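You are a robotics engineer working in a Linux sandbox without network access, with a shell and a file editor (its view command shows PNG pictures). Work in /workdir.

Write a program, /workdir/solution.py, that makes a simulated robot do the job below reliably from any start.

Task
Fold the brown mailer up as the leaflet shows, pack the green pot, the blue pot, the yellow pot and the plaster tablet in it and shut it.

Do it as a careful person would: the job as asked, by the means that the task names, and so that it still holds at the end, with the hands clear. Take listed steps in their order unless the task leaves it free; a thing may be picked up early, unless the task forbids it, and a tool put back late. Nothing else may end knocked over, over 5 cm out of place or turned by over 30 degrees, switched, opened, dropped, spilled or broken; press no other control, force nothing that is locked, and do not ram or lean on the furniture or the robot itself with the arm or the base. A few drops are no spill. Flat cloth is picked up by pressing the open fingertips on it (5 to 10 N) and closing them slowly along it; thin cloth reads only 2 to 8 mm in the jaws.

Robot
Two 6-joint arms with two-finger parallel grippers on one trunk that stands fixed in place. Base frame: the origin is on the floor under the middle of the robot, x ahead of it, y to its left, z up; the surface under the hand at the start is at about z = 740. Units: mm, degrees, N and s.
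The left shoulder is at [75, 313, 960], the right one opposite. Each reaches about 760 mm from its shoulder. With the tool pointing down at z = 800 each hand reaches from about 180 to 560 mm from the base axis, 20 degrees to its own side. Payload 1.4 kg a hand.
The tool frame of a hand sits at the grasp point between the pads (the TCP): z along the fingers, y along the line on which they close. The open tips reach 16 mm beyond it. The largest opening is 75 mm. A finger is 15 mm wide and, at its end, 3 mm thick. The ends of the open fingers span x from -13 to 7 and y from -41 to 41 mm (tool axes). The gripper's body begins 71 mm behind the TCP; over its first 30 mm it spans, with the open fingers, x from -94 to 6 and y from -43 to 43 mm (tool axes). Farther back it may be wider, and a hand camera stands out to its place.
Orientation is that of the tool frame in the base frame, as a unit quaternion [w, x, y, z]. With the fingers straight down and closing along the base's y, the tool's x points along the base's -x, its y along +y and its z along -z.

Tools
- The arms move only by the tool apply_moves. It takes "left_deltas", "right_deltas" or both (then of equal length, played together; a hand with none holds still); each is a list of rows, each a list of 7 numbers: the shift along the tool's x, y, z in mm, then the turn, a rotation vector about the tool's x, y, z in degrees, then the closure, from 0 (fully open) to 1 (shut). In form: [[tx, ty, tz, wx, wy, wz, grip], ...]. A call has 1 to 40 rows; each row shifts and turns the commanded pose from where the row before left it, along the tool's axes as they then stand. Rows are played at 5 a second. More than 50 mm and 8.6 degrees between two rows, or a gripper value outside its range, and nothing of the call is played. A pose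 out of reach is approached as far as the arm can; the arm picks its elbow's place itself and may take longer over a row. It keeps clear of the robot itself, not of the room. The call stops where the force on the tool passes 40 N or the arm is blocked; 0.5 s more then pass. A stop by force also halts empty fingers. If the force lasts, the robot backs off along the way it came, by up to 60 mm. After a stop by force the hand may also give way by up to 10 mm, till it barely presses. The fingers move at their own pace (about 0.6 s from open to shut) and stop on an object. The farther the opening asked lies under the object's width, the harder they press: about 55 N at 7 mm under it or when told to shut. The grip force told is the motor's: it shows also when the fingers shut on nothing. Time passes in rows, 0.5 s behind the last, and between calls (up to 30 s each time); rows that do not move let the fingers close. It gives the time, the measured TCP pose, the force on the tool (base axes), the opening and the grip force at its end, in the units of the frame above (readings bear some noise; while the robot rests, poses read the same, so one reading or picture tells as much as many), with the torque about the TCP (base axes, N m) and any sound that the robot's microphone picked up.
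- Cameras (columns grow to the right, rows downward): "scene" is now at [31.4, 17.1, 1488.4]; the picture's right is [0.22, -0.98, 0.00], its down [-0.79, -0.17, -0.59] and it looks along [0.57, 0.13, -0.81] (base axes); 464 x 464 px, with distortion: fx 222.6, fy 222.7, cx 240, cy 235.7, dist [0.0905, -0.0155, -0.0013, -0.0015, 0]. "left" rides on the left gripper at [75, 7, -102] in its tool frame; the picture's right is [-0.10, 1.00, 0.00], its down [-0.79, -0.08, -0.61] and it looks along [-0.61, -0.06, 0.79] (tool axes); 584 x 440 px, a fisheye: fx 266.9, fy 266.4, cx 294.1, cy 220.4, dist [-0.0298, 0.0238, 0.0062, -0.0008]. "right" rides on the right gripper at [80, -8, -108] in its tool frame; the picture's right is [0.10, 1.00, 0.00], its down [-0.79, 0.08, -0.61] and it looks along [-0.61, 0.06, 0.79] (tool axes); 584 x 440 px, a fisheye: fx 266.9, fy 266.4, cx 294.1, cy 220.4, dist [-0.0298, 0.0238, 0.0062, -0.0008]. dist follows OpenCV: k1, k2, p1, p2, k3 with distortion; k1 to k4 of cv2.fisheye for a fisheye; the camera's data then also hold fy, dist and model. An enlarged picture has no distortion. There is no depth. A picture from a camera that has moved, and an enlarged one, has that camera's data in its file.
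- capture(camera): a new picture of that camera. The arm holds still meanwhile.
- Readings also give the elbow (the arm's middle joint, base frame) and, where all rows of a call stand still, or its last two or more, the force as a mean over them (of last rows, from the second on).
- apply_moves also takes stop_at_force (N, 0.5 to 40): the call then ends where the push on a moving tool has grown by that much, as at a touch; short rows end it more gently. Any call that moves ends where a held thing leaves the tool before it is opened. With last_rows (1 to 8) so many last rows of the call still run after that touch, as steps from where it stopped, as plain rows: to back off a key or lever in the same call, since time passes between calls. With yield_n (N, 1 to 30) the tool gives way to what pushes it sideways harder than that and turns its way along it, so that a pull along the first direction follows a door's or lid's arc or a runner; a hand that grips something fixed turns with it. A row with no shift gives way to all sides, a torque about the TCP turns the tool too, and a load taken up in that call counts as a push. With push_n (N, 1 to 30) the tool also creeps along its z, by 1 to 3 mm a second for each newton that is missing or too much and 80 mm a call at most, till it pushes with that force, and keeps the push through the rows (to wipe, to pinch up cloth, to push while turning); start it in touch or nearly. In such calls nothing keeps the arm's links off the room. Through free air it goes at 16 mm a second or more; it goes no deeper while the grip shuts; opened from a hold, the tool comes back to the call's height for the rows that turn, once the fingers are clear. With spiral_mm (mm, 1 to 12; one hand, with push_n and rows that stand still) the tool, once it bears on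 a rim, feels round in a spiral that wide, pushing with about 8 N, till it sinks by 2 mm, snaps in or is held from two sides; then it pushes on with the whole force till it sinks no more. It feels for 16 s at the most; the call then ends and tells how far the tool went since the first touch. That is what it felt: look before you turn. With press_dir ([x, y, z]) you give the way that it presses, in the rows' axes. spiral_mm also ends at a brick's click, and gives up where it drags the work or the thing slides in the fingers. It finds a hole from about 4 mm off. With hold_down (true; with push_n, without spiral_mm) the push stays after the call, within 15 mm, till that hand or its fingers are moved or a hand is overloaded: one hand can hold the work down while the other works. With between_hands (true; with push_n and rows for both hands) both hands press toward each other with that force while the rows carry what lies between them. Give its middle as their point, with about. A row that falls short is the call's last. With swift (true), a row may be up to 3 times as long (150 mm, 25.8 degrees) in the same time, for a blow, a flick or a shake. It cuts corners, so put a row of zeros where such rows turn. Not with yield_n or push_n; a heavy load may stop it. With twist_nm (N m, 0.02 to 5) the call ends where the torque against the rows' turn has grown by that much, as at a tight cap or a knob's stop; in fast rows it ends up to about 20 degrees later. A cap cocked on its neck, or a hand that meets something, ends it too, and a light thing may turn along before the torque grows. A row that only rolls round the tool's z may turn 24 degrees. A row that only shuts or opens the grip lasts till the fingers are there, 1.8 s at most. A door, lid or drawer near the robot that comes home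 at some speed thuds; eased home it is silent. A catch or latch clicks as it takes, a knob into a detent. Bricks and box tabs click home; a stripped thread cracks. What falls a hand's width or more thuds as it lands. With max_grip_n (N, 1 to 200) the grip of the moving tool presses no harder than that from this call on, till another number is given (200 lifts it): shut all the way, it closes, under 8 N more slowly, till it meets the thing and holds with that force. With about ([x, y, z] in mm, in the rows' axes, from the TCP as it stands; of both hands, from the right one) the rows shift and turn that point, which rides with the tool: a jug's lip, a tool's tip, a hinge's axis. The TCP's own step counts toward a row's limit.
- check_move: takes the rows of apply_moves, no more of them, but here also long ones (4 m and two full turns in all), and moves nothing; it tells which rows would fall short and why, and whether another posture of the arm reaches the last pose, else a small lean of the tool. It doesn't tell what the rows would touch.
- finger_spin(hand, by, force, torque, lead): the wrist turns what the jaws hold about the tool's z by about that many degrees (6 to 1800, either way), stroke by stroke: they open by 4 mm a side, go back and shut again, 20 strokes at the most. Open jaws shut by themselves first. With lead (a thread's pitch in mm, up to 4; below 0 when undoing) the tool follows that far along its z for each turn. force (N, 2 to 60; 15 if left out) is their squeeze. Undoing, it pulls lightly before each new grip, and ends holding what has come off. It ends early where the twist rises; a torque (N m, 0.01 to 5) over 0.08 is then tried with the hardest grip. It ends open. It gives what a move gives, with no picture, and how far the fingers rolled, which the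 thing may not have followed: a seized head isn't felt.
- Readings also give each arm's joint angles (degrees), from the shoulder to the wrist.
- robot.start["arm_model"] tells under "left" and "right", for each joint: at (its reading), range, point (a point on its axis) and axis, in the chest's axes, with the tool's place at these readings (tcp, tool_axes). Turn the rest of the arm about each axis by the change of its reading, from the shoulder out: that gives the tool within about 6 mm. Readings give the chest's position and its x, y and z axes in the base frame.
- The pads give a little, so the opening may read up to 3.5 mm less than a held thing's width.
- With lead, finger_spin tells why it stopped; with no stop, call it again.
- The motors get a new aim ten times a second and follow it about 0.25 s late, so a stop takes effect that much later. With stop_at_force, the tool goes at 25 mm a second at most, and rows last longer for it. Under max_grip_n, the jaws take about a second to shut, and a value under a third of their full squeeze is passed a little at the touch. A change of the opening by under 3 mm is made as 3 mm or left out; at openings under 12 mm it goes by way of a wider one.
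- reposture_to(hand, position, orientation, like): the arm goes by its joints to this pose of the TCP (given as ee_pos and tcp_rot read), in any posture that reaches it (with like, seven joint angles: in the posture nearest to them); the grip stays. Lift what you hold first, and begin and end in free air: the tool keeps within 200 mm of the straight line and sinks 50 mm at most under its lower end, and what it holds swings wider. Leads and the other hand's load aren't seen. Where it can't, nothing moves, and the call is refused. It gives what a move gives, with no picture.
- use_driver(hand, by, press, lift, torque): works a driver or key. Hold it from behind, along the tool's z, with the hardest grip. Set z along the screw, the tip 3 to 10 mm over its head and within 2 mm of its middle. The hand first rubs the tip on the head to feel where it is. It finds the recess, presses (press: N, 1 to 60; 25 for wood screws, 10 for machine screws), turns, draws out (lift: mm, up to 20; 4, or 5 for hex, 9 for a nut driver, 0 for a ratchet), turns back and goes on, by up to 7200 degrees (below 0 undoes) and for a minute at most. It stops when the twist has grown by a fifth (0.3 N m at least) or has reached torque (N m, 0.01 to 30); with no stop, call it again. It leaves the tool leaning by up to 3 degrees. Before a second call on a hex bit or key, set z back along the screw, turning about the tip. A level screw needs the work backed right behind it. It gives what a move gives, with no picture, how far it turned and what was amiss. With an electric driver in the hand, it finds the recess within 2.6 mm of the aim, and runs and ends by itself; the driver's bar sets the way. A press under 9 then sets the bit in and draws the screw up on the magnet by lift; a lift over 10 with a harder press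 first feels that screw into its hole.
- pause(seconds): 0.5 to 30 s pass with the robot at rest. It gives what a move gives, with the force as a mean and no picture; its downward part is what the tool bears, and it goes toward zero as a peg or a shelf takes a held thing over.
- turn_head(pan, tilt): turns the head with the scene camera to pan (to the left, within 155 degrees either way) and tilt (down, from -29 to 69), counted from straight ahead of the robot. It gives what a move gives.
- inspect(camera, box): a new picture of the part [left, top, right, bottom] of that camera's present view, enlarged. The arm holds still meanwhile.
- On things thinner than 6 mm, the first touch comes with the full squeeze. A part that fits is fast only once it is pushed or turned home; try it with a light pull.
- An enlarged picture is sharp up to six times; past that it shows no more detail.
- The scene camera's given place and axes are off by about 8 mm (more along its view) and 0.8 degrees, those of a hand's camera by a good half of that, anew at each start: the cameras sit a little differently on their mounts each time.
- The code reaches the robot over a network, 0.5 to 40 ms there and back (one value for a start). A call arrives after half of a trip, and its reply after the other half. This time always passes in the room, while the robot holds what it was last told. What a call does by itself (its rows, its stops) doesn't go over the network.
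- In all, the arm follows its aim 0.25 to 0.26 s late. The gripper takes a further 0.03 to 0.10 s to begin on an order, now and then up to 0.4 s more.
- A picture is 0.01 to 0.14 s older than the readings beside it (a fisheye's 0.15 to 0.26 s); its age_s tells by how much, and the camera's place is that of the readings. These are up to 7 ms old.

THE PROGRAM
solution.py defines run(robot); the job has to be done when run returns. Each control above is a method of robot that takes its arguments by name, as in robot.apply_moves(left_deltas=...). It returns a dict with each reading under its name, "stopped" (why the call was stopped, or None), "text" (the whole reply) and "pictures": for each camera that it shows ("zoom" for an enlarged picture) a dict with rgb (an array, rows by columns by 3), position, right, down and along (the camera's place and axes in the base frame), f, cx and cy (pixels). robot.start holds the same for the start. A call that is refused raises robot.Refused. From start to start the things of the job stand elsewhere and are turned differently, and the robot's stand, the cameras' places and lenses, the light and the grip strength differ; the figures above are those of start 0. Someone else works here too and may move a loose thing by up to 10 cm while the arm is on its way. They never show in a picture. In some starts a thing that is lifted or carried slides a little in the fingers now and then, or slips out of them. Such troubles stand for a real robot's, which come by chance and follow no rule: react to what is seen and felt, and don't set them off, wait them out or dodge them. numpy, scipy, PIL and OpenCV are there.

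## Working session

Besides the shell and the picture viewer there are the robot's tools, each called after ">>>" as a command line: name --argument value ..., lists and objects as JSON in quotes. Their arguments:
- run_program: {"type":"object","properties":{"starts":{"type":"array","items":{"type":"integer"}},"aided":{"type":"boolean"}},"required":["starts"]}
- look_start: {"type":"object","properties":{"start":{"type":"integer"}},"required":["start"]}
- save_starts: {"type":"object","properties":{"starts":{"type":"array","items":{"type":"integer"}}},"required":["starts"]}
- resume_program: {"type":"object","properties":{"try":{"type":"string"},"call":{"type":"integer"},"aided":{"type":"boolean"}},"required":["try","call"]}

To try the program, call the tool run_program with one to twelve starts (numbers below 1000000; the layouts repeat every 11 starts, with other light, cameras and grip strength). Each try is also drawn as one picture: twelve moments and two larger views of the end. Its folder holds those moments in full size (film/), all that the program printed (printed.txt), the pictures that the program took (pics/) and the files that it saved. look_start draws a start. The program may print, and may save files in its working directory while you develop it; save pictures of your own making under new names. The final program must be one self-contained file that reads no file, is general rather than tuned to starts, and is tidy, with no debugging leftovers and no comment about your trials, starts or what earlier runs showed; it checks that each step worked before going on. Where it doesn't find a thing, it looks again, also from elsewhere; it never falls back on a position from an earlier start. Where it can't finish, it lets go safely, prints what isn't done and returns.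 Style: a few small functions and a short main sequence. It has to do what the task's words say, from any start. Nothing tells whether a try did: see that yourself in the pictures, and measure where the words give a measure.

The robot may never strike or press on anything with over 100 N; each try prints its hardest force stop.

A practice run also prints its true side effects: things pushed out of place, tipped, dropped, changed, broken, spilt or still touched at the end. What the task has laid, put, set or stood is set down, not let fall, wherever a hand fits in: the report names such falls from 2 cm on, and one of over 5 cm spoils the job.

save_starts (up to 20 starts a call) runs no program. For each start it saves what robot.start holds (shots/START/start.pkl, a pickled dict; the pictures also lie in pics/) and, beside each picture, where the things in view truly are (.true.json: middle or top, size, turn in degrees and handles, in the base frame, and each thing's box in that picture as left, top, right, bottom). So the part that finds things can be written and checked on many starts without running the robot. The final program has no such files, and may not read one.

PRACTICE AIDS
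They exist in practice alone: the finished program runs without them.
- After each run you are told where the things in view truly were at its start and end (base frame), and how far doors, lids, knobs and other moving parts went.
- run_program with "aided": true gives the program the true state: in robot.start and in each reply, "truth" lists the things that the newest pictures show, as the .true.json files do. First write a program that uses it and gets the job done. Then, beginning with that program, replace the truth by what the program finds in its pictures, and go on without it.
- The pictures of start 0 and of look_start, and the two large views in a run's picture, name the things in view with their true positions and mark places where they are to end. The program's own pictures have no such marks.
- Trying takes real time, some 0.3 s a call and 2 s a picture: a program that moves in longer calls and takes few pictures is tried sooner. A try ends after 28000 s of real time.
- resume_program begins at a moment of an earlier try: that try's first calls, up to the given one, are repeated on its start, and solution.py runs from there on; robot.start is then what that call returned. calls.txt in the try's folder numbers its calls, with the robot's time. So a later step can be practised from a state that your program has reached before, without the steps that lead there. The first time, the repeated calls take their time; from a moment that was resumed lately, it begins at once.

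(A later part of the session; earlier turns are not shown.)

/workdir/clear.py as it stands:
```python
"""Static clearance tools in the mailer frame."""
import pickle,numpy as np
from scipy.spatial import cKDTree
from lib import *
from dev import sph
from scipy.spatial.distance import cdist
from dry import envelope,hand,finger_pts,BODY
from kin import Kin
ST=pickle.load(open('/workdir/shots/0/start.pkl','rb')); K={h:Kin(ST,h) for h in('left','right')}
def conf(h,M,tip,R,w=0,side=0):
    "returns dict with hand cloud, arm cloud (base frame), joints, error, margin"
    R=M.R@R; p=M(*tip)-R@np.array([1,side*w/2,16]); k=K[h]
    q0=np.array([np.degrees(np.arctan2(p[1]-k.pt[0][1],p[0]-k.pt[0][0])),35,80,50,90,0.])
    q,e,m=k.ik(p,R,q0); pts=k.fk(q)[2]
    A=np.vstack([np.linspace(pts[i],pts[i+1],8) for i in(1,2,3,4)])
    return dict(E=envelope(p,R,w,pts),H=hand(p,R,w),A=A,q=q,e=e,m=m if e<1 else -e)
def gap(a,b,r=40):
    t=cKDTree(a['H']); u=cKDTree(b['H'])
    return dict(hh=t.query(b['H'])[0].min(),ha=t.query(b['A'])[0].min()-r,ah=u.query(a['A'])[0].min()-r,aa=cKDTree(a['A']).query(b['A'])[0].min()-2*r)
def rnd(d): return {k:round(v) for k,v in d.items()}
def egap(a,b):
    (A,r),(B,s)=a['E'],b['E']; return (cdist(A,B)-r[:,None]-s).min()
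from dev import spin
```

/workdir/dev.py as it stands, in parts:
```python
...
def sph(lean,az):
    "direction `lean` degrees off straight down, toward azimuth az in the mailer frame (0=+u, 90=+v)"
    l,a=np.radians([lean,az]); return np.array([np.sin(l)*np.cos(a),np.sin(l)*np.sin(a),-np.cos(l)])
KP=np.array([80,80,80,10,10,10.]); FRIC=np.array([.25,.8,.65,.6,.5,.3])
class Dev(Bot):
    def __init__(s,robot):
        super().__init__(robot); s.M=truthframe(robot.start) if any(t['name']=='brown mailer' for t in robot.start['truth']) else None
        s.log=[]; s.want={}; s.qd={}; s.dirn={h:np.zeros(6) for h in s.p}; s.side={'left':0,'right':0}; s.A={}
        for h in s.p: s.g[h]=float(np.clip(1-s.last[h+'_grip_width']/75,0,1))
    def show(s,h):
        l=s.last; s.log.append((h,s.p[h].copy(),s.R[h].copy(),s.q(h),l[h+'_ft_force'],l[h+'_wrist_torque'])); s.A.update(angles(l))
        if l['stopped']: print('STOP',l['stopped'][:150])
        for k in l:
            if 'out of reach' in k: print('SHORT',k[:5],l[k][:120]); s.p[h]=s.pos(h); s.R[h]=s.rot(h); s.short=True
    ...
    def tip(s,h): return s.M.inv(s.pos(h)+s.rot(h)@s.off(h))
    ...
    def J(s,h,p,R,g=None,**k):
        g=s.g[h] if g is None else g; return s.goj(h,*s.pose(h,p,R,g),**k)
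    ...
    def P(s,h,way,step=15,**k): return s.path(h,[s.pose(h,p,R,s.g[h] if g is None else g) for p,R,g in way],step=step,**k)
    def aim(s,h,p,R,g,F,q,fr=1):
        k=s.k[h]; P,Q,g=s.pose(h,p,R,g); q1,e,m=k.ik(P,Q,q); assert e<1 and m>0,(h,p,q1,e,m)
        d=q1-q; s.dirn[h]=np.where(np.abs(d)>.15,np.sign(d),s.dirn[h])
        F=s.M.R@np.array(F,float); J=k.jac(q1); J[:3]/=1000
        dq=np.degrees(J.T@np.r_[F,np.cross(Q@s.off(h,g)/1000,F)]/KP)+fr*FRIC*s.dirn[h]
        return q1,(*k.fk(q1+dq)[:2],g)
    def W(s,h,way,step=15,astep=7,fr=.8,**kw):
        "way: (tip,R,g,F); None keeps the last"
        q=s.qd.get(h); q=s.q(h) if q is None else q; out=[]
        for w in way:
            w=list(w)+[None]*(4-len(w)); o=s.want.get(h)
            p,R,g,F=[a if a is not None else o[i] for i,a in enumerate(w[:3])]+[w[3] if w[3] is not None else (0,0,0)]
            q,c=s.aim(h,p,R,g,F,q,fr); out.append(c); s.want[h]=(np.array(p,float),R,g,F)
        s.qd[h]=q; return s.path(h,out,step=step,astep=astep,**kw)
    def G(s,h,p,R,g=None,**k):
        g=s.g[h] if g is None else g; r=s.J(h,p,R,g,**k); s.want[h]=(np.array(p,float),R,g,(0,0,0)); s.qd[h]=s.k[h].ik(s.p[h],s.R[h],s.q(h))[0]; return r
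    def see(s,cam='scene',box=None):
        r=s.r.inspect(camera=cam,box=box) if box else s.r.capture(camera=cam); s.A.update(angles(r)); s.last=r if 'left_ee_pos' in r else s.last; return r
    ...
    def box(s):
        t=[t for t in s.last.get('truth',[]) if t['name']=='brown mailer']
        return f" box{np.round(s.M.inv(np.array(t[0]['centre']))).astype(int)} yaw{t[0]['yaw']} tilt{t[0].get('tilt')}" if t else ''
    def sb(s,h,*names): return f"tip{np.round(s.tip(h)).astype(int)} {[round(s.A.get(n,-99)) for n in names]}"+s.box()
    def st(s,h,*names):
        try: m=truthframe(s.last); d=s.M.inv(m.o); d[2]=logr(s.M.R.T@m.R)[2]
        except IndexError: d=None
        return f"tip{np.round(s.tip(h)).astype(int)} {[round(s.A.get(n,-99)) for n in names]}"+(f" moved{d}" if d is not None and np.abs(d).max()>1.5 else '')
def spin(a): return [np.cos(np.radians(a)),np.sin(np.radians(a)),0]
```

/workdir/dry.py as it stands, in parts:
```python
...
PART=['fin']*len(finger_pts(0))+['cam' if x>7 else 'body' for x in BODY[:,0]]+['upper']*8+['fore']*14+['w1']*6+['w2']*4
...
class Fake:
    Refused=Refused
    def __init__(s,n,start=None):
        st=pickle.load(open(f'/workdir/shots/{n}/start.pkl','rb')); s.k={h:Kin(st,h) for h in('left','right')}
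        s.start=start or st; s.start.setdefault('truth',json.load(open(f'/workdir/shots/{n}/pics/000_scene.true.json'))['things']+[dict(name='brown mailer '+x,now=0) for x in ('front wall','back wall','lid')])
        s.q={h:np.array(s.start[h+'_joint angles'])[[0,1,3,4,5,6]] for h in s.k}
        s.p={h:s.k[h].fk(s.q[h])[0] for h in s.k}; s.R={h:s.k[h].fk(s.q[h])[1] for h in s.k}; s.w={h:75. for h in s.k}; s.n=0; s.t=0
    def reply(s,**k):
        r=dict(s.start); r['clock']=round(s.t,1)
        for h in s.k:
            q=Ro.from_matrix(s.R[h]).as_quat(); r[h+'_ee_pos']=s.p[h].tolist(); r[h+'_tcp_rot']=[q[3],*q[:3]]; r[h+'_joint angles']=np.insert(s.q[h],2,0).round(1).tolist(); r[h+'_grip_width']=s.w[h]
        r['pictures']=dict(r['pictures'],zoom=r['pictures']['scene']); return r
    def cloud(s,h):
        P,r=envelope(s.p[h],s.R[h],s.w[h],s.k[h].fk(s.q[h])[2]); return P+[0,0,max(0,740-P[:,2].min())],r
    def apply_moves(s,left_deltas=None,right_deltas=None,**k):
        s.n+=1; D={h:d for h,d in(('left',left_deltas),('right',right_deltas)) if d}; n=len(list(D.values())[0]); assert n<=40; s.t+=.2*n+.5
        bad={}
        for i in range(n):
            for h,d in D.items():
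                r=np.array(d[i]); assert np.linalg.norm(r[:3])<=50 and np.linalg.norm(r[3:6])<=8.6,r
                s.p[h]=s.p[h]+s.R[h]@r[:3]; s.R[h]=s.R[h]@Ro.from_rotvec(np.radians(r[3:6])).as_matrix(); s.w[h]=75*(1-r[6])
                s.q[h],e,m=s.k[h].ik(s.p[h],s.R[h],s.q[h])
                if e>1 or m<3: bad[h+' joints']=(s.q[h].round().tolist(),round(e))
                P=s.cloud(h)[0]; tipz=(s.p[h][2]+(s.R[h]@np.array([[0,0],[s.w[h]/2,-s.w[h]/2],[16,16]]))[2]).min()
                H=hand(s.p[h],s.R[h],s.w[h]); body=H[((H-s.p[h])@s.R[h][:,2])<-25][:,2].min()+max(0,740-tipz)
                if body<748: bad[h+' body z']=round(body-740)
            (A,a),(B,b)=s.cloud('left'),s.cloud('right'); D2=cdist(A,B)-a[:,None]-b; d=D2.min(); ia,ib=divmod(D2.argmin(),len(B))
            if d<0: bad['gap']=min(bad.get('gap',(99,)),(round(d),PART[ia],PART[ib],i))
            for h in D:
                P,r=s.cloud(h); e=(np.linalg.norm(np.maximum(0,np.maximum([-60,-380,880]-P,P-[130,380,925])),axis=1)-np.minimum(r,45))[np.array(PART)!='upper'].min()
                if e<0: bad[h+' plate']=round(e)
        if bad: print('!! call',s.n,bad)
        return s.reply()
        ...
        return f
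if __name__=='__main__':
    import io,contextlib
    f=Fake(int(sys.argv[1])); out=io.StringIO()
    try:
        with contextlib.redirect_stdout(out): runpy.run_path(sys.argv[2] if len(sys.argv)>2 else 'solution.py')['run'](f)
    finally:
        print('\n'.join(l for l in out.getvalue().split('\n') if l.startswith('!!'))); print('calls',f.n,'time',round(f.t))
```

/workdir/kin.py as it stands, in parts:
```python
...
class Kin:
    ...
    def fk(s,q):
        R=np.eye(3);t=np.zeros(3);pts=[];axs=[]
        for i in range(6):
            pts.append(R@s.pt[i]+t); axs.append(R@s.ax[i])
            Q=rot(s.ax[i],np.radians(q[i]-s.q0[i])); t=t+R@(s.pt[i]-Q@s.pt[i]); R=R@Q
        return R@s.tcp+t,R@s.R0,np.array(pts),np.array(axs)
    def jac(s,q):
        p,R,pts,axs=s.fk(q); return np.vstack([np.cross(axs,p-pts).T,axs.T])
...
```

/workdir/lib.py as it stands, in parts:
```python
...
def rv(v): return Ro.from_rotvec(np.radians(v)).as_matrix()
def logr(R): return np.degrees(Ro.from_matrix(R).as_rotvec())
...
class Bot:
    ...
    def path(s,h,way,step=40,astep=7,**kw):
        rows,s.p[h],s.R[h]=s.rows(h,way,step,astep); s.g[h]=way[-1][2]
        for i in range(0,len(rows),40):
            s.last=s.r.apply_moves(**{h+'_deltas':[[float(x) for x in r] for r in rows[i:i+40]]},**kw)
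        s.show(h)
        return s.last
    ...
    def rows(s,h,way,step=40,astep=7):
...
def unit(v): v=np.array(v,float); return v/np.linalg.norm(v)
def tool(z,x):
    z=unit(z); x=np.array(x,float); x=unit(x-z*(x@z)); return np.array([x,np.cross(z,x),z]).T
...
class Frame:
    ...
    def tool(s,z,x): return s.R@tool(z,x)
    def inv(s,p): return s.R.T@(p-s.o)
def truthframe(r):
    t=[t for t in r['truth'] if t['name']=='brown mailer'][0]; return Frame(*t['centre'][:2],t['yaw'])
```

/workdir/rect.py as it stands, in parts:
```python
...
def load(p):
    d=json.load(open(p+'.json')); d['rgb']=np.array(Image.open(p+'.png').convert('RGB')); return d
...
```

```bash
cd /workdir
cat >> dev.py <<'E'
L,R='left','right'
SG={L:-1,R:1}
BASE=Frame(0,0,0)
def radial(h,P,lean=None,roll=0,lo=0):
    "base-frame tool leaning away from the shoulder; roll 0 = camera toward the shoulder"
    d=np.array(P[:2])-[60,-300*SG[h]]; az=np.degrees(np.arctan2(d[1],d[0]))
    if lean is None: lean=float(np.clip(np.degrees(np.arcsin(np.clip((np.hypot(*d)-490)/230,0,1))),lo,45))
    return tool(sph(lean,az),spin(az+180))@rv([0,0,roll])
def thing(r,name): return [t for t in r['truth'] if t['name']==name][0]
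def W2(s,ways,fr=.8,**kw):
    "both hands, one row per way point"
    D={}
    for h,way in ways.items():
        q=s.qd[h]; out=[]
        for p,Q,g,F in way: q,c=s.aim(h,p,Q,g,F,q,fr); out.append(c); s.want[h]=(np.array(p,float),Q,g,F)
        s.qd[h]=q; rows,s.p[h],s.R[h]=s.rows(h,out,50,8.6); assert len(rows)==len(way),(len(rows),len(way)); D[h+'_deltas']=[[float(x) for x in r] for r in rows]; s.g[h]=g
    n=len(way)
    for i in range(0,n,40): s.last=s.r.apply_moves(**{k:v[i:i+40] for k,v in D.items()},**kw)
    s.show(L); return s.last
Dev.W2=W2
def setM(s,M):
    for h,(p,Q,g,F) in list(s.want.items()):
        T=M.R.T@s.M.R; s.want[h]=(M.inv(s.M(*p)),T@Q,g,T@np.array(F,float))
    s.M=M
Dev.setM=setM
def e(t): t=np.radians(t); return np.array([0,-np.cos(t),np.sin(t)])
def n_(t): return e(t+90)
def wallpt(u,beta,theta,r): return np.array([u,49,1.5])+98.2*e(beta)+r*e(theta)
def walltool(h,theta,lean): return rv([90-theta,0,0])@rv([0,SG[h]*lean,0])@tool([0,0,-1],[SG[h],0,0])
def dump(b,name): 
    d={k:v for k,v in b.__dict__.items() if k not in('r','last','log','k')}; pickle.dump(d,open(f'/workdir/state_{name}.pkl','wb'))
def restore(b,name): b.__dict__.update(pickle.load(open(f'/workdir/state_{name}.pkl','rb')))
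E
cat > steps.py <<'E'
from dev import *
def park(b,h,P,Q,yaw=None):
    b.setM(BASE); A=radial(h,P); az=lambda p:np.degrees(np.arctan2(p[1]+300*SG[h],p[0]-60))
    B=rv([0,0,az(Q)-az(P)])@A
    b.G(h,(*P,90),A,0.1); b.W(h,[((*P,30),),((*P,6),)],step=15)
    b.W(h,[((*P,6),None,1)],max_grip_n=20); w=b.last[h+'_grip_width']
    b.W(h,[((*P,70),)],step=25); b.G(h,(*Q,70),B); b.W(h,[((*Q,18),)]); b.W(h,[((*Q,5),)],step=5)
    b.W(h,[((*Q,5),None,.2)],max_grip_n=200); b.W(h,[((*Q,90),)],step=25); print('parked w',w)
def drag(b,M0,M1,turn,N=14):
    "one stroke from frame M0 to M1 (turn = yaw change)"
    b.setM(BASE); c0,c1=M0(0,45,0),M1(0,45,0); n=int(max(np.linalg.norm(c1-c0)/12,abs(turn)/5))+2; ways={}
    for h in (L,R):
        pts=[(c0+(c1-c0)*t+90*np.array(spin(-SG[h]*90+turn*(t-.5))))*[1,1,0]+[0,0,3] for t in np.linspace(0,1,n)]
        ways[h]=[(p,radial(h,p,lo=15),1,.3*N*unit(pts[min(i+1,n-1)]-pts[max(i-1,0)])+[0,0,-N]) for i,p in enumerate(pts)]
        b.G(h,pts[0]+[0,0,60],ways[h][0][1],1)
    at=lambda i,zs,F=(0,0,0):{h:[(w[i][0]+[0,0,z],w[i][1],1,F) for z in zs] for h,w in ways.items()}
    b.W2(at(0,[40,22,12,8,4,0])); b.W2(at(0,[0],(0,0,-N/2))); b.W2(at(0,[0],(0,0,-N))); b.W2(ways); b.W2(at(-1,[0],(0,0,-N/2))); b.W2(at(-1,[5,30,60]))
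def lift(b,U=-55,lean=30):
    RH=tool(sph(30,160),spin(0)); b.G(R,(30,82,70),RH,1); b.W(R,[((30,82,12),)]); b.W(R,[((30,82,2),)],step=4); b.W(R,[((30,82,2),None,None,(0,0,-30))])
    Q=walltool(L,78,10); b.side[L]=-np.sign(Q[2,1]); b.G(L,(U,-112,50),Q,.15); b.see(L)
    b.W(L,[((U,-110,8),)]); b.W(L,[((U,-110,0),None,None,(0,0,-3))],step=4); z0=b.tip(L)[2]
    b.W(L,[((U,-100,z0),None,None,(0,0,-3)),((U,-100,z0),None,None,(0,6,-3))],step=8); dv=b.tip(L)[1]+100; print('z0',z0,'dv',dv)
    for seg in ([(0,78,10,51,6),(2,78,10,51,6),(5,78,12,51,6),(9,76,14,51,6)],[(14,70,18,51,6),(20,63,22,51,6),(28,58,26,51,6)],[(36,56,lean,46,5),(44,56,lean,36,3),(52,58,lean,26,1),(62,62,lean,20,0)]):
        b.W(L,[(wallpt(U,t,t,r)-1.5*n_(t)+(0,dv*(t<40),z0*(t<40)),walltool(L,tt,ln),None,-f*e(t)+(.5+t/60)*n_(t)) for t,tt,ln,r,f in seg],step=8)
        print(b.sb(L,'front','back','lid'))
    b.see(L)
    b.W(L,[(wallpt(U,62,62,20),None,g,1.5*n_(62)) for g in(.35,.55,.75,.9,1,1)]); b.side[L]=0
    print('pinch',b.sb(L,'front','back','lid'),b.last['left_grip_width'])
    b.W(R,[((30,82,5),),((60,90,60),),((200,60,120),)],step=30)
E
cat > solution.py <<'E'
import sys,os; sys.path.insert(0,'/workdir')
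from steps import *
def run(robot):
    b=Dev(robot); M0=b.M
    park(b,L,(528,335),(330,380)); park(b,L,(593,257),(400,380)); park(b,R,(586,-125),(330,-300)); park(b,R,(559,-211),(330,-370))
    M1=Frame(400,0,-90); drag(b,M0,M1,4); r=b.see(); b.setM(truthframe(r)); print(b.M.o,thing(r,'brown mailer')['yaw'])
    dump(b,'flat'); print('CALL flat'); robot.pause(seconds=.5)
    lift(b); b.see(L); b.see()
    dump(b,'pinched'); robot.pause(seconds=.5)
E
python3 dry.py 0
```

```text
calls 9 time 15Traceback (most recent call last):
  File "/workdir/dry.py", line 63, in <module>
    with contextlib.redirect_stdout(out): runpy.run_path(sys.argv[2] if len(sys.argv)>2 else 'solution.py')['run'](f)
                                          ~~~~~~~~~~~~~~~~~~~~~~~~~~~~~~~~~~~~~~~~~~~~~~~~~~~~~~~~~~~~~~~~~~~~~~~~^^^
  File "solution.py", line 5, in run
    park(b,L,(528,335),(330,380)); park(b,L,(593,257),(400,380)); park(b,R,(586,-125),(330,-300)); park(b,R,(559,-211),(330,-370))
                                   ~~~~^^^^^^^^^^^^^^^^^^^^^^^^^
  File "/workdir/steps.py", line 5, in park
    b.G(h,(*P,90),A,0.1); b.W(h,[((*P,30),),((*P,6),)],step=15)
    ~~~^^^^^^^^^^^^^^^^^
  File "/workdir/dev.py", line 45, in G
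    g=s.g[h] if g is None else g; r=s.J(h,p,R,g,**k); s.want[h]=(np.array(p,float),R,g,(0,0,0)); s.qd[h]=s.k[h].ik(s.p[h],s.R[h],s.q(h))[0]; return r
                                    ~~~^^^^^^^^^^^^^
  File "/workdir/dev.py", line 25, in J
    g=s.g[h] if g is None else g; return s.goj(h,*s.pose(h,p,R,g),**k)
                                         ~~~~~^^^^^^^^^^^^^^^^^^^^^^^^
  File "/workdir/lib.py", line 20, in goj
    assert e<1 and m>0,(q1,e,m)
           ^^^^^^^^^^^
AssertionError: (array([ 4.6, 71.6, 22. , 75. , 90. , -0. ]), np.float64(10.848074384810635), np.float64(13.009982306427105))
```

```bash
cd /workdir; cat > t1.py <<'E'
from clear import *
from dev import *
print(K[L].lim)
for z in(5,90):
  for lean in(0,10,20,30,40,50):
    ok=[]
    for d in range(100,800,10):
        c=conf(L,BASE,(60+d,300,z),radial(L,(60+d,300),lean))
        if c['m']>3 and c['q'][2]>40: ok.append(d)
    print(z,lean,ok[0],ok[-1])
E
python3 t1.py
```

```text
[[-148.  173.]
 [ -88.  118.]
 [   2.  175.]
 [ -88.   88.]
 [   2.  178.]
 [-118.  118.]]
5 0 100 470
5 10 110 520
5 20 160 560
5 30 210 610
5 40 250 650
5 50 290 680
90 0 100 460
90 10 100 500
90 20 100 550
90 30 100 590
90 40 180 640
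90 50 260 680
```

```bash
cd /workdir; python3 - <<'E'
s=open('dev.py').read()
s=s.replace("lean=float(np.clip(np.degrees(np.arcsin(np.clip((np.hypot(*d)-490)/230,0,1))),lo,45))","lean=float(np.clip((np.hypot(*d)-455)/4.4,lo,45))")
open('dev.py','w').write(s)
E
python3 dry.py 0
```

```text
calls 42 time 73Traceback (most recent call last):
  File "/workdir/dry.py", line 63, in <module>
    with contextlib.redirect_stdout(out): runpy.run_path(sys.argv[2] if len(sys.argv)>2 else 'solution.py')['run'](f)
                                          ~~~~~~~~~~~~~~~~~~~~~~~~~~~~~~~~~~~~~~~~~~~~~~~~~~~~~~~~~~~~~~~~~~~~~~~~^^^
  File "solution.py", line 6, in run
    M1=Frame(400,0,-90); drag(b,M0,M1,4); r=b.see(); b.setM(truthframe(r)); print(b.M.o,thing(r,'brown mailer')['yaw'])
                         ~~~~^^^^^^^^^^^
  File "/workdir/steps.py", line 17, in drag
    b.W2(at(0,[40,22,12,8,4,0])); b.W2(at(0,[0],(0,0,-N/2))); b.W2(at(0,[0],(0,0,-N))); b.W2(ways); b.W2(at(-1,[0],(0,0,-N/2))); b.W2(at(-1,[5,30,60]))
                                                                                                    ~~~~^^^^^^^^^^^^^^^^^^^^^^^
  File "/workdir/dev.py", line 75, in W2
    s.qd[h]=q; rows,s.p[h],s.R[h]=s.rows(h,out,50,8.6); assert len(rows)==len(way),(len(rows),len(way)); D[h+'_deltas']=[[float(x) for x in r] for r in rows]; s.g[h]=g
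                                                               ^^^^^^^^^^^^^^^^^^^
AssertionError: (2, 1)
```

```bash
cd /workdir; python3 - <<'E'
s=open('dev.py').read()
a=s.index('def W2('); z=s.index('Dev.W2=W2')
s=s[:a]+'''def W2(s,ways,fr=.8,step=25,**kw):
    "both hands together"
    D={h+'_deltas':[] for h in ways}
    for seg in zip(*ways.values()):
        C={}
        for h,(p,Q,g,F) in zip(ways,seg): s.qd[h],C[h]=s.aim(h,p,Q,g,F,s.qd[h],fr); s.want[h]=(np.array(p,float),Q,g,F)
        n=max(len(s.rows(h,[C[h]],step,7)[0]) for h in ways)
        for h,(p,Q,g) in C.items():
            w=logr(s.R[h].T@Q)/n; d=(p-s.p[h])/n
            for i in range(n): D[h+'_deltas'].append([float(x) for x in(*(s.R[h].T@d),*w,g)]); s.R[h]=s.R[h]@rv(w)
            s.p[h]=p; s.g[h]=g
    for i in range(0,len(D['left_deltas']),40): s.last=s.r.apply_moves(**{k:v[i:i+40] for k,v in D.items()},**kw)
    s.show(L); return s.last
'''+s[z:]
open('dev.py','w').write(s)
E
python3 dry.py 0
```

```text
!! call 47 {'gap': (-38, 'w1', 'w1', 9)}
!! call 48 {'gap': (-47, 'body', 'w1', 4)}
!! call 49 {'gap': (-48, 'body', 'w1', 0)}
!! call 50 {'gap': (-47, 'body', 'w1', 0)}
!! call 51 {'gap': (-24, 'fin', 'w1', 1)}
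!! call 55 {'gap': (-3, 'body', 'body', 9)}
!! call 56 {'gap': (-3, 'body', 'body', 0)}
calls 64 time 107
```

```bash
cd /workdir; python3 - <<'E'
s=open('steps.py').read()
s=s.replace("""    RH=tool(sph(30,160),spin(0)); b.G(R,(30,82,70),RH,1); b.W(R,[((30,82,12),)]); b.W(R,[((30,82,2),)],step=4); b.W(R,[((30,82,2),None,None,(0,0,-30))])
    Q=walltool(L,78,10); b.side[L]=-np.sign(Q[2,1]); b.G(L,(U,-112,50),Q,.15); b.see(L)
""","""    Q=walltool(L,78,10); b.side[L]=-np.sign(Q[2,1]); b.G(L,(U,-112,50),Q,.15)
    RH=tool(sph(30,165),spin(0)); b.G(R,(45,82,70),RH,1); b.W(R,[((45,82,12),)]); b.W(R,[((45,82,2),)],step=4); b.W(R,[((45,82,2),None,None,(0,0,-30))]); b.see(L)
""").replace("((30,82,5),),((60,90,60),)","((45,82,5),),((70,90,60),)")
open('steps.py','w').write(s)
E
python3 dry.py 0
```

```text
calls 64 time 107
```

>>> run_program --starts '[0]' --aided true

```text
start 0: the program ran to its end; ended at 118 s after 64 calls; force stops 0; side effects: none; picture: runs/023_start0/film.png
truly, at the start (base frame, mm): brown mailer middle [416.0, 61.0, 741.0], turned -94.0 degrees; green pot middle [593.0, 257.0, 754.0], turned 108.0 degrees; brown mailer inside top [420.0, 60.0, 743.0], turned -94.0 degrees; blue pot middle [528.0, 335.0, 754.0], turned 101.0 degrees; yellow pot middle [586.0, -125.0, 754.0], turned 15.0 degrees; plaster tablet middle [559.0, -211.0, 750.0], turned -95.0 degrees; tall blue weir middle [500.0, -400.0, 784.0], turned -90.0 degrees; middle yellow weir middle [500.0, -440.0, 779.0], turned -90.0 degrees; trap lid middle [388.0, -595.0, 753.0], turned -90.0 degrees; low green weir middle [500.0, -360.0, 774.0], turned -90.0 degrees; trap tank middle [570.0, -609.0, 792.0], turned -90.0 degrees; brown mailer left inner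 wall middle [428.0, 246.0, 741.0], turned to 0.0 degrees (shut 90.0, open 0.0); brown mailer right inner wall middle [404.0, -125.0, 741.0], turned to 0.0 degrees (shut 90.0, open 0.0); brown mailer left wall top middle [426.0, 218.0, 741.0], turned to 0.0 degrees (shut 90.0, open 0.0); plate middle [680.0, 690.0, 831.0], turned 90.0 degrees; brown mailer left front ear middle [351.0, 186.0, 741.0], turned to -0.0 degrees (shut 90.0, open 0.0)
truly, at the end (base frame, mm): brown mailer middle [425.0, 37.0, 742.0], turned -101.0 degrees; green pot middle [400.0, 377.0, 754.0], turned 125.0 degrees; brown mailer inside top [429.0, 36.0, 743.0], turned -101.0 degrees; blue pot middle [330.0, 376.0, 754.0], turned 113.0 degrees; yellow pot middle [329.0, -299.0, 754.0], turned -4.0 degrees; plaster tablet middle [331.0, -367.0, 750.0], turned -116.0 degrees; brown mailer front wall middle [352.0, 50.0, 742.0], turned to -0.0 degrees (shut 90.0, open 0.0); brown mailer left front ear middle [376.0, 169.0, 742.0], turned to 0.0 degrees (shut 90.0, open 0.0); brown mailer left outer wall middle [449.0, 163.0, 742.0], turned to -0.0 degrees (shut 90.0, open 0.0); brown mailer left wall top middle [455.0, 192.0, 742.0], turned to 0.0 degrees (shut 90.0, open 0.0); brown mailer back wall middle [499.0, 23.0, 742.0], turned to 0.0 degrees (shut 90.0, open 0.0); brown mailer left back ear middle [520.0, 142.0, 742.0], turned to 0.1 degrees (shut 90.0, open 0.0); brown mailer left inner wall middle [460.0, 219.0, 742.0], turned to 0.0 degrees (shut 90.0, open 0.0); brown mailer right front ear middle [331.0, -69.0, 742.0], turned to 0.0 degrees (shut 90.0, open 0.0); brown mailer right outer wall middle [401.0, -90.0, 742.0], turned to 0.0 degrees (shut 90.0, open 0.0); brown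 mailer lid middle [570.0, 9.0, 742.0], turned to 0.0 degrees (shut 90.0, open 0.0)
truly, parts that move: brown mailer left inner wall turns from 90 (shut) to 0 (open) degrees: 0 at the start, 0 to 0 on the way, 0 at the end; brown mailer right inner wall turns from 90 (shut) to 0 (open) degrees: 0 at the start, 0 to 0.1 on the way, 0.1 at the end; brown mailer left wall top turns from 90 (shut) to 0 (open) degrees: 0 at the start, 0 to 0 on the way, 0 at the end; brown mailer left front ear turns from 90 (shut) to 0 (open) degrees: -0 at the start, -0 to -0 on the way, 0 at the end; brown mailer left back ear turns from 90 (shut) to 0 (open) degrees: 0 at the start, 0 to 0.1 on the way, 0.1 at the end; brown mailer left outer wall turns from 90 (shut) to 0 (open) degrees: -0 at the start, -0 to 0.1 on the way, -0 at the end; brown mailer left lid wing turns from 90 (shut) to 0 (open) degrees: 0 at the start, 0 to 0 on the way, 0 at the end; brown mailer back wall turns from 90 (shut) to 0 (open) degrees: -0 at the start, -0 to 0.1 on the way, 0 at the end
parked w 34.6
parked w 35.2
parked w 34.9
parked w 53.5
[406.  27. 740.] -92.0
CALL flat
STOP stopped in row 12 (right hand): the arm was blocked (hand on something outside); the commanded pose is now the measured one
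z0 1.4019230134676943 dv 22.558555704941256
tip[-46 -33  36] [0, 0, 0] box[-11  19   2] yaw-101.0 tilt0
tip[-56 -35  84] [0, 0, 0] box[-11  19   2] yaw-101.0 tilt0
tip[-54   4 109] [0, 0, 0] box[-11  19   2] yaw-101.0 tilt0
pinch tip[-55   4 110] [0, 0, 0] box[-11  19   2] yaw-101.0 tilt0 0.0
```

```bash
cd /workdir; cat runs/023_start0/calls.txt | cut -c1-150 | sed -n 33,56p; ls runs/023_start0/film runs/023_start0/pics; cat showlog.py
```

```text
33 69.9 s apply_moves
34 71.0 s apply_moves
35 72.0 s apply_moves
36 73.3 s apply_moves
37 75.2 s apply_moves
38 78.0 s apply_moves
39 80.0 s apply_moves
40 80.9 s apply_moves
41 81.8 s apply_moves
42 84.0 s apply_moves
43 85.1 s apply_moves
44 86.9 s apply_moves
45 86.9 s capture
46 87.9 s pause
47 90.5 s apply_moves
48 93.4 s apply_moves
49 95.0 s apply_moves
50 96.1 s apply_moves
51 99.4 s apply_moves
52 99.4 s capture
53 100.8 s apply_moves
54 102.1 s apply_moves
55 104.3 s apply_moves
56 106.6 s apply_moves
runs/023_start0/film:
00_0s.png
01_14s.png
02_27s.png
03_40s.png
04_52s.png
05_65s.png
06_70s.png
07_81s.png
08_87s.png
09_99s.png
10_114s.png
11_118s.png

runs/023_start0/pics:
000_left.json
000_left.png
000_right.json
000_right.png
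000_scene.json
000_scene.png
059_scene.json
059_scene.png
068_left.json
068_left.png
076_left.json
076_left.png
080_left.json
080_left.png
081_scene.json
081_scene.png
import pickle,numpy as np,sys
from lib import *
from kin import Kin
st=pickle.load(open('shots/0/start.pkl','rb')); K={h:Kin(st,h) for h in('left','right')}
M=Frame(*map(float,sys.argv[4:7])) if len(sys.argv)>4 else Frame(416,61,-94)
for h,p,R,q,F,T in pickle.load(open(sys.argv[1]+'/log.pkl','rb'))[int(sys.argv[2]):int(sys.argv[3])]:
    a,A=K[h].fk(q)[:2]; print(h[0],M.inv(p),'err',M.R.T@(a-p),M.R.T@logr(A@R.T),'dq',K[h].ik(p,R,q)[0]-q,'F',M.R.T@F)
```

View /workdir/runs/023_start0/film.png

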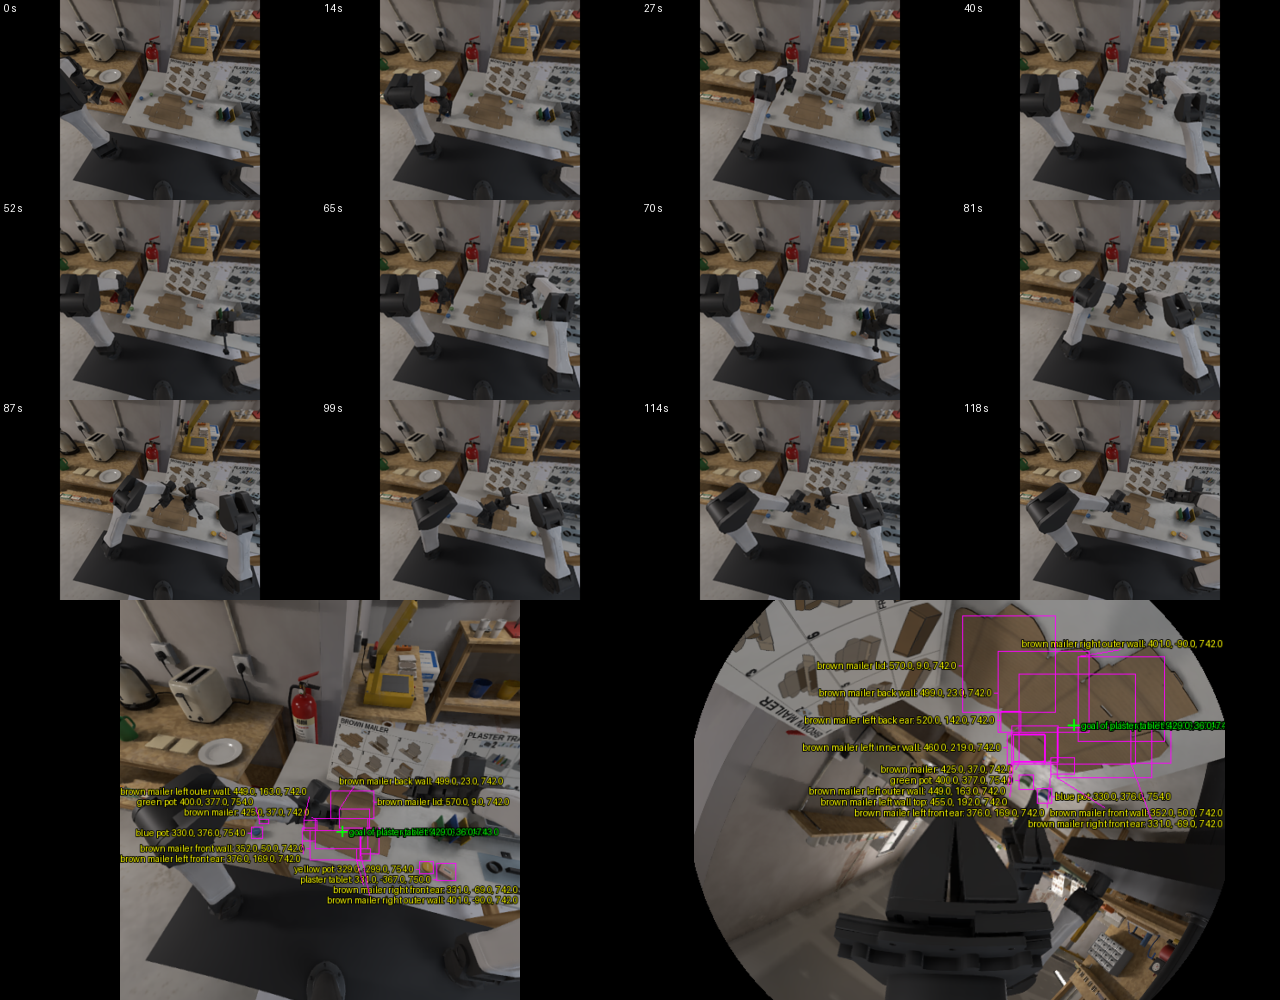

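```bash
cd /workdir; cat > t1.py <<'E'
from clear import *
from dev import *
def ff(h,M,tip,Q,F):
    c=conf(h,M,tip,Q); k=K[h]; q=c['q']; J=k.jac(q); J[:3]/=1000; F=M.R@np.array(F,float); P,A=k.fk(q)[:2]
    dq=np.degrees(J.T@np.r_[F,np.cross(A@np.array([1,0,16])/1000,F)]/KP); p,B=k.fk(q+dq)[:2]
    print('q',q,'dq',dq,'dp',M.R.T@(p-P),round(np.linalg.norm(p-P)),'ang',round(np.linalg.norm(logr(B@A.T))))
ff(L,Frame(416,61,-94),(-28,80,2),tool(sph(30,5),spin(255)),(0,0,-30))
M=Frame(406,27,-92)
ff(R,M,(45,82,2),tool(sph(30,165),spin(0)),(0,0,-30))
ff(R,M,(45,82,2),tool(sph(30,165),spin(0)),(0,0,-20))
ff(R,M,(45,82,2),tool(sph(20,150),spin(0)),(0,0,-20))
ff(R,M,(45,82,2),tool(sph(20,150),spin(-45)),(0,0,-20))
ff(R,M,(45,82,2),tool(sph(20,150),spin(-90)),(0,0,-20))
ff(R,M,(45,82,2),tool(sph(20,150),spin(60)),(0,0,-20))
k=K[R]; q=conf(R,M,(45,82,2),tool(sph(0,150),spin(0)))['q']; P,A,pts,ax=k.fk(q); print((pts-P)@A, ax@A)
E
python3 t1.py
```

```text
q [15.9 62.9 64.4 43.2 61.4  1.8] dq [ 0.   9.9  4.8 -1.  15.  -3.7] dp [ -56.7  -59.9 -106.2] 134 ang 20
q [ 30.2  49.9  87.6  19.5  70.1 -55.9] dq [ 0.  10.5  6.2 13.3  4.3  1.1] dp [  89.3 -119.3  -99.7] 179 ang 31
q [ 30.2  49.9  87.6  19.5  70.1 -55.9] dq [0.  7.  4.1 8.9 2.8 0.8] dp [ 58.1 -77.2 -75.1] 122 ang 20
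q [ 34.4  53.2  79.2  29.1  82.1 -53.8] dq [ 0.   7.   4.   6.5 -1.2  0.9] dp [ 47.  -70.4 -71.9] 111 ang 18
q [30.9 57.5 70.4 34.2 81.  -9.8] dq [ 0.   7.   3.8  4.2  2.3 -0.5] dp [ 44.5 -56.1 -70.5] 100 ang 15
q [26.9 57.4 72.4 32.9 79.8 32. ] dq [ 0.   7.   3.8  4.3  6.1 -1.6] dp [ 50.6 -53.8 -73.9] 104 ang 16
q [  35.1   47.    95.1   19.4   82.4 -111.6] dq [ 0.   7.   4.2 11.3 -1.9  1.8] dp [ 61.8 -90.  -79.4] 135 ang 23
[[ 293.3  415.  -162.8]
 [ 280.6  399.4 -203.6]
 [ 115.   195.6 -230.6]
 [ -44.     0.  -240.3]
 [ -69.   -30.7 -166.3]
 [ -44.     0.  -131. ]] [[-0.  -0.  -1. ]
 [-0.8  0.6 -0. ]
 [-0.8  0.6 -0. ]
 [-0.8  0.6 -0. ]
 [ 0.6  0.8  0. ]
 [-0.  -0.   1. ]]
```

```bash
cd /workdir
python3 - <<'E'
s=open('steps.py').read()
a=s.index('def lift(')
s=s[:a]+'''def lift(b,U=-40,lean=30,T=50):
    Q=walltool(L,78,10); b.side[L]=-np.sign(Q[2,1]); b.G(L,(U,-112,50),Q,.15); H=(25,82)
    RH=tool(sph(22,165),spin(-25)); b.G(R,(*H,70),RH,1); b.W(R,[((*H,12),)]); b.W(R,[((*H,2),)],step=4); b.W(R,[((*H,2),None,None,(0,-2,-22))],step=25); b.see(L)
    b.W(L,[((U,-110,8),)]); b.W(L,[((U,-110,0),None,None,(0,0,-3))],step=4); z0=b.tip(L)[2]
    b.W(L,[((U,-100,z0),None,None,(0,0,-3)),((U,-100,z0),None,None,(0,6,-3))],step=8); dv=b.tip(L)[1]+100; print('z0',z0,'dv',dv,b.box())
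    for seg in ([(0,78,10,51,6),(2,78,10,51,6),(5,78,12,51,6),(9,76,14,51,6)],[(14,70,18,51,6),(20,63,22,51,6),(28,56,26,51,6)],[(34,52,lean,46,5),(40,T,lean,36,3),(45,T,lean,26,1),(T,T,lean,20,0)]):
        b.W(L,[(wallpt(U,t,t,r)-1.5*n_(t)+(0,dv*(t<40),z0*(t<40)),walltool(L,tt,ln),None,-f*e(t)+(.5+t/60)*n_(t)) for t,tt,ln,r,f in seg],step=8)
        print(b.sb(L,'front','back','lid'))
    b.see(L)
    b.W(L,[(wallpt(U,T,T,20),None,g,1.5*n_(T)) for g in(.35,.55,.75,.9,1,1)]); b.side[L]=0
    print('pinch',b.sb(L,'front','back','lid'),b.last['left_grip_width'])
    b.W(R,[((*H,5),),((60,90,60),),((220,60,120),)],step=30)
'''
open('steps.py','w').write(s)
s=open('dry.py').read()
s=s.replace("    f=Fake(int(sys.argv[1])); out=io.StringIO()","""    if sys.argv[1].isdigit(): f=Fake(int(sys.argv[1]))
    else: f=Fake(0,pickle.load(open(f'/workdir/last_{sys.argv[1]}.pkl','rb')))
    import dev; dev.DRY=True; out=io.StringIO()""")
s=s.replace("r['pictures']=dict(r['pictures'],zoom=r['pictures']['scene']); return r","r['pictures']=s.pics; return r").replace("s.start=start or st;","s.pics=dict(st['pictures'],zoom=st['pictures']['scene']); s.start=start or st;")
open('dry.py','w').write(s)
s=open('dev.py').read()
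s=s.replace("def dump(b,name): \n","DRY=False\ndef dump(b,name):\n    if DRY: return\n    b.last=b.r.pause(seconds=.5); pickle.dump({k:v for k,v in b.last.items() if k!='pictures'},open(f'/workdir/last_{name}.pkl','wb')); print('DUMP',name,b.last['clock'])\n")
s=s.replace("if any(t['name']=='brown mailer' for t in robot.start['truth']) else None","if any(t['name']=='brown mailer' for t in robot.start.get('truth',[])) else None")
open('dev.py','w').write(s)
E
cat > solution.py <<'E'
import sys,os; sys.path.insert(0,'/workdir')
from steps import *
def run(robot):
    b=Dev(robot); M0=b.M
    park(b,L,(528,335),(330,380)); park(b,L,(593,257),(400,380)); park(b,R,(586,-125),(330,-300)); park(b,R,(559,-211),(330,-370))
    M1=Frame(400,0,-90); drag(b,M0,M1,4); r=b.see(); b.setM(Frame(406,27,-92))
    lift(b); b.see(L); b.see()
E
python3 dry.py 0; ls state_*
```

```text
!! call 54 {'gap': (-19, 'fin', 'body', 8)}
!! call 55 {'gap': (-26, 'body', 'body', 4)}
!! call 56 {'gap': (-18, 'body', 'body', 0)}
calls 62 time 102
state_flat.pkl
state_pinched.pkl
```

```bash
cd /workdir; python3 - <<'E'
s=open('dry.py').read()
s=s.replace("return P+[0,0,max(0,740-P[:,2].min())],r","return P,r")
s=s.replace("if body<748:","if body<748 and s.phys:").replace("    Refused=Refused\n","    Refused=Refused; phys=True\n")
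a=s.index("if __name__")
s=s[:a]+'''if __name__=='__main__':
    import io,contextlib,dev
    dev.DRY=True
    for phys in(False,True):
        f=Fake(int(sys.argv[1])) if sys.argv[1].isdigit() else Fake(0,pickle.load(open(f'/workdir/last_{sys.argv[1]}.pkl','rb')))
        f.phys=phys; out=io.StringIO()
        if phys: dev.KP[:]=1e9
        try:
            with contextlib.redirect_stdout(out): runpy.run_path(sys.argv[2] if len(sys.argv)>2 else 'solution.py')['run'](f)
        finally:
            print('\\n'.join(l for l in out.getvalue().split('\\n') if l.startswith('!!'))); print('phys' if phys else 'cmd','calls',f.n,'time',round(f.t))
'''
open('dry.py','w').write(s)
E
python3 dry.py 0
```

```text
!! call 55 {'gap': (-36, 'fin', 'w1', 7)}
!! call 56 {'gap': (-20, 'fin', 'fore', 0)}
cmd calls 62 time 102

phys calls 62 time 97
```

```bash
cd /workdir; python3 - <<'E'
s=open('dry.py').read()
s=s.replace("D2=cdist(A,B)-a[:,None]-b; d=D2.min()","D2=cdist(A,B)-a[:,None]-b; soft=np.isin(PART,['fin','cam'])*(0 if s.phys else 99); D2=D2+soft[:,None]+soft; d=D2.min()")
open('dry.py','w').write(s)
E
python3 dry.py 0
cat > solution.py <<'E'
import sys,os; sys.path.insert(0,'/workdir')
from steps import *
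def run(robot):
    b=Dev(robot); restore(b,'flat'); b.setM(Frame(406,27,-92))
    lift(b); b.see(L); b.see(); dump(b,'pinched')
E
python3 -c "
import pickle;d=pickle.load(open('state_flat.pkl','rb'));print(d['p'],d['want'])"
```

```text
!! call 55 {'gap': (-28, 'body', 'w1', 7)}
!! call 56 {'gap': (-14, 'body', 'fore', 0)}
cmd calls 62 time 102

phys calls 62 time 97
{'left': array([440.7,  88.9, 825.4]), 'right': array([448.4, -91.6, 825.5])} {'left': (array([-64.2,  33.6,  63. ]), array([[-0.4, -0.9,  0.1],
       [-0.9,  0.5,  0.2],
       [-0.3, -0. , -1. ]]), 1, array([0., 0., 0.])), 'right': (array([115.4,  46.2,  63. ]), array([[ 0.5, -0.9, -0.1],
       [-0.8, -0.5,  0.2],
       [-0.3,  0. , -1. ]]), 1, array([0., 0., 0.]))}
```

```bash
cd /workdir; python3 - <<'E'
s=open('steps.py').read()
s=s.replace("H=(25,82)","H=(35,82)").replace("""        print(b.sb(L,'front','back','lid'))
    b.see(L)""","""        print(b.sb(L,'front','back','lid'))
        if seg[0][0]==14: b.W(R,[((*H,2),None,None,(0,-3,-14))],step=25)
    b.see(L)""")
open('steps.py','w').write(s)
E
cat > t2.py <<'E'
from steps import *
def run(robot):
    b=Dev(robot); b.setM(Frame(406,27,-92)); lift(b)
E
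python3 dry.py 0 t2.py
```

```text
!! call 10 {'gap': (-24, 'body', 'w1', 7)}
!! call 11 {'gap': (-9, 'body', 'fore', 0)}
cmd calls 16 time 31

phys calls 16 time 27
```

>>> resume_program --try "023_start0" --call 46 --aided true

```text
start 0: the program ran to its end; ended at 114 s after 19 calls; force stops 0; side effects: none; picture: runs/024_start0/film.png
truly, at the start (base frame, mm): brown mailer middle [416.0, 61.0, 741.0], turned -94.0 degrees; green pot middle [593.0, 257.0, 754.0], turned 108.0 degrees; brown mailer inside top [420.0, 60.0, 743.0], turned -94.0 degrees; blue pot middle [528.0, 335.0, 754.0], turned 101.0 degrees; yellow pot middle [586.0, -125.0, 754.0], turned 15.0 degrees; plaster tablet middle [559.0, -211.0, 750.0], turned -95.0 degrees; tall blue weir middle [500.0, -400.0, 784.0], turned -90.0 degrees; middle yellow weir middle [500.0, -440.0, 779.0], turned -90.0 degrees; trap lid middle [388.0, -595.0, 753.0], turned -90.0 degrees; low green weir middle [500.0, -360.0, 774.0], turned -90.0 degrees; trap tank middle [570.0, -609.0, 792.0], turned -90.0 degrees; brown mailer left inner wall middle [428.0, 246.0, 741.0], turned to 0.0 degrees (shut 90.0, open 0.0); brown mailer right inner wall middle [404.0, -125.0, 741.0], turned to 0.0 degrees (shut 90.0, open 0.0); brown mailer left wall top middle [426.0, 218.0, 741.0], turned to 0.0 degrees (shut 90.0, open 0.0); plate middle [680.0, 690.0, 831.0], turned 90.0 degrees; brown mailer left front ear middle [351.0, 186.0, 741.0], turned to -0.0 degrees (shut 90.0, open 0.0)
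truly, at the end (base frame, mm): brown mailer middle [407.0, 27.0, 742.0], turned -93.0 degrees; green pot middle [400.0, 377.0, 754.0], turned 125.0 degrees; brown mailer inside top [411.0, 27.0, 743.0], turned -93.0 degrees; blue pot middle [330.0, 376.0, 754.0], turned 113.0 degrees; yellow pot middle [329.0, -299.0, 754.0], turned -4.0 degrees; plaster tablet middle [331.0, -367.0, 750.0], turned -116.0 degrees; brown mailer front wall middle [332.0, 31.0, 742.0], turned to 0.8 degrees (shut 90.0, open 0.0); brown mailer left front ear middle [339.0, 152.0, 742.0], turned to -0.0 degrees (shut 90.0, open 0.0); brown mailer left outer wall middle [413.0, 156.0, 742.0], turned to 0.3 degrees (shut 90.0, open 0.0); brown mailer right inner wall middle [398.0, -158.0, 743.0], turned to 0.1 degrees (shut 90.0, open 0.0); brown mailer left wall top middle [414.0, 185.0, 742.0], turned to -0.0 degrees (shut 90.0, open 0.0); brown mailer right wall top middle [399.0, -130.0, 742.0], turned to 0.2 degrees (shut 90.0, open 0.0); brown mailer back wall middle [481.0, 24.0, 741.0], turned to 0.1 degrees (shut 90.0, open 0.0); brown mailer left back ear middle [485.0, 145.0, 742.0], turned to 0.1 degrees (shut 90.0, open 0.0); brown mailer right back ear middle [474.0, -97.0, 742.0], turned to 0.3 degrees (shut 90.0, open 0.0); brown mailer right outer wall middle [400.0, -102.0, 742.0], turned to 0.7 degrees (shut 90.0, open 0.0)
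truly, parts that move: brown mailer left inner wall turns from 90 (shut) to 0 (open) degrees: 0 at the start, 0 to 0 on the way, -0 at the end; brown mailer right inner wall turns from 90 (shut) to 0 (open) degrees: 0 at the start, 0 to 0.1 on the way, 0.1 at the end; brown mailer left wall top turns from 90 (shut) to 0 (open) degrees: 0 at the start, 0 to 0 on the way, -0 at the end; brown mailer left front ear turns from 90 (shut) to 0 (open) degrees: -0 at the start, -0 to -0 on the way, -0 at the end; brown mailer left back ear turns from 90 (shut) to 0 (open) degrees: 0 at the start, 0 to 0.1 on the way, 0.1 at the end; brown mailer left outer wall turns from 90 (shut) to 0 (open) degrees: -0 at the start, -0 to 0.3 on the way, 0.3 at the end; brown mailer left lid wing turns from 90 (shut) to 0 (open) degrees: 0 at the start, 0 to 0 on the way, 0 at the end; brown mailer back wall turns from 90 (shut) to 0 (open) degrees: -0 at the start, -0 to 6.7 on the way, 0.1 at the end
z0 1.5607420907901992 dv 2.7120304284860595  box[0 0 2] yaw-92.0 tilt0
tip[-41 -95  23] [2, 7, 0] box[0 1 7] yaw-93.0 tilt7
tip[-41 -55  87] [1, 0, 0] box[0 1 2] yaw-93.0 tilt0
tip[-36 -20 100] [1, 0, 0] box[0 1 2] yaw-93.0 tilt0
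pinch tip[-37 -19 102] [1, 0, 0] box[0 1 2] yaw-93.0 tilt0 0.0
DUMP pinched 114.5
```

```bash
cd /workdir
python3 - <<'E'
s=open('steps.py').read()
a=s.index('def lift(')
s=s[:a]+'''def lift(b,U=-40,lean=30,T=50):
    WT=lambda tt,ln,yaw:rv([0,0,yaw])@walltool(L,tt,ln)
    Q=WT(76,-8,15); b.side[L]=-np.sign(Q[2,1]); b.G(L,(U,-112,50),Q,.15); H=(35,82)
    RH=tool(sph(22,165),spin(-25)); b.G(R,(*H,70),RH,1); b.W(R,[((*H,12),)]); b.W(R,[((*H,2),)],step=4); b.W(R,[((*H,2),None,None,(0,-2,-22))],step=25); b.see(L)
    b.W(L,[((U,-110,8),)]); b.W(L,[((U,-110,0),None,None,(0,0,-3))],step=4); z0=b.tip(L)[2]
    b.W(L,[((U,-100,z0),None,None,(0,0,-3)),((U,-100,z0),None,None,(0,6,-3))],step=8); dv=b.tip(L)[1]+100; print('z0',z0,'dv',dv,b.box())
    for seg in ([(0,76,-8,15,51,6),(2,76,-8,15,51,6),(4,76,0,15,51,6)],[(5,76,15,15,51,6),(5,76,30,15,51,6)],[(6,66,30,5,51,6),(8,56,30,0,51,6)],[(14,52,30,0,51,6),(20,50,30,0,50,6)],[(28,50,30,0,46,5),(36,T,lean,0,36,3),(44,T,lean,0,26,1),(T,T,lean,0,20,0)]):
        b.W(L,[(wallpt(U,t,t,r)-1.5*n_(t)+(0,dv*(t<40),z0*(t<40)),WT(tt,ln,yaw),None,-f*e(t)+(.5+t/60)*n_(t)) for t,tt,ln,yaw,r,f in seg],step=8)
        print(b.sb(L,'front','back','lid'))
        if seg[0][0]==14: b.W(R,[((*H,2),None,None,(0,-3,-14))],step=25)
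    b.see(L)
    b.W(L,[(wallpt(U,T,T,20),None,g,1.5*n_(T)) for g in(.35,.55,.75,.9,1,1)]); b.side[L]=0
    print('pinch',b.sb(L,'front','back','lid'),b.last['left_grip_width'])
    b.W(R,[((*H,5),),((60,90,60),),((220,60,120),)],step=30)
'''
open('steps.py','w').write(s)
E
python3 dry.py 0 t2.py
```

```text
!! call 5 {'gap': (-18, 'w1', 'fore', 4)}
!! call 7 {'gap': (-15, 'w1', 'fore', 0)}
!! call 8 {'gap': (-3, 'w1', 'fore', 0)}
!! call 9 {'gap': (-26, 'w1', 'fore', 7)}
!! call 10 {'gap': (-58, 'w1', 'fore', 6)}
!! call 11 {'gap': (-26, 'body', 'w1', 0)}
cmd calls 18 time 34

phys calls 18 time 30
```

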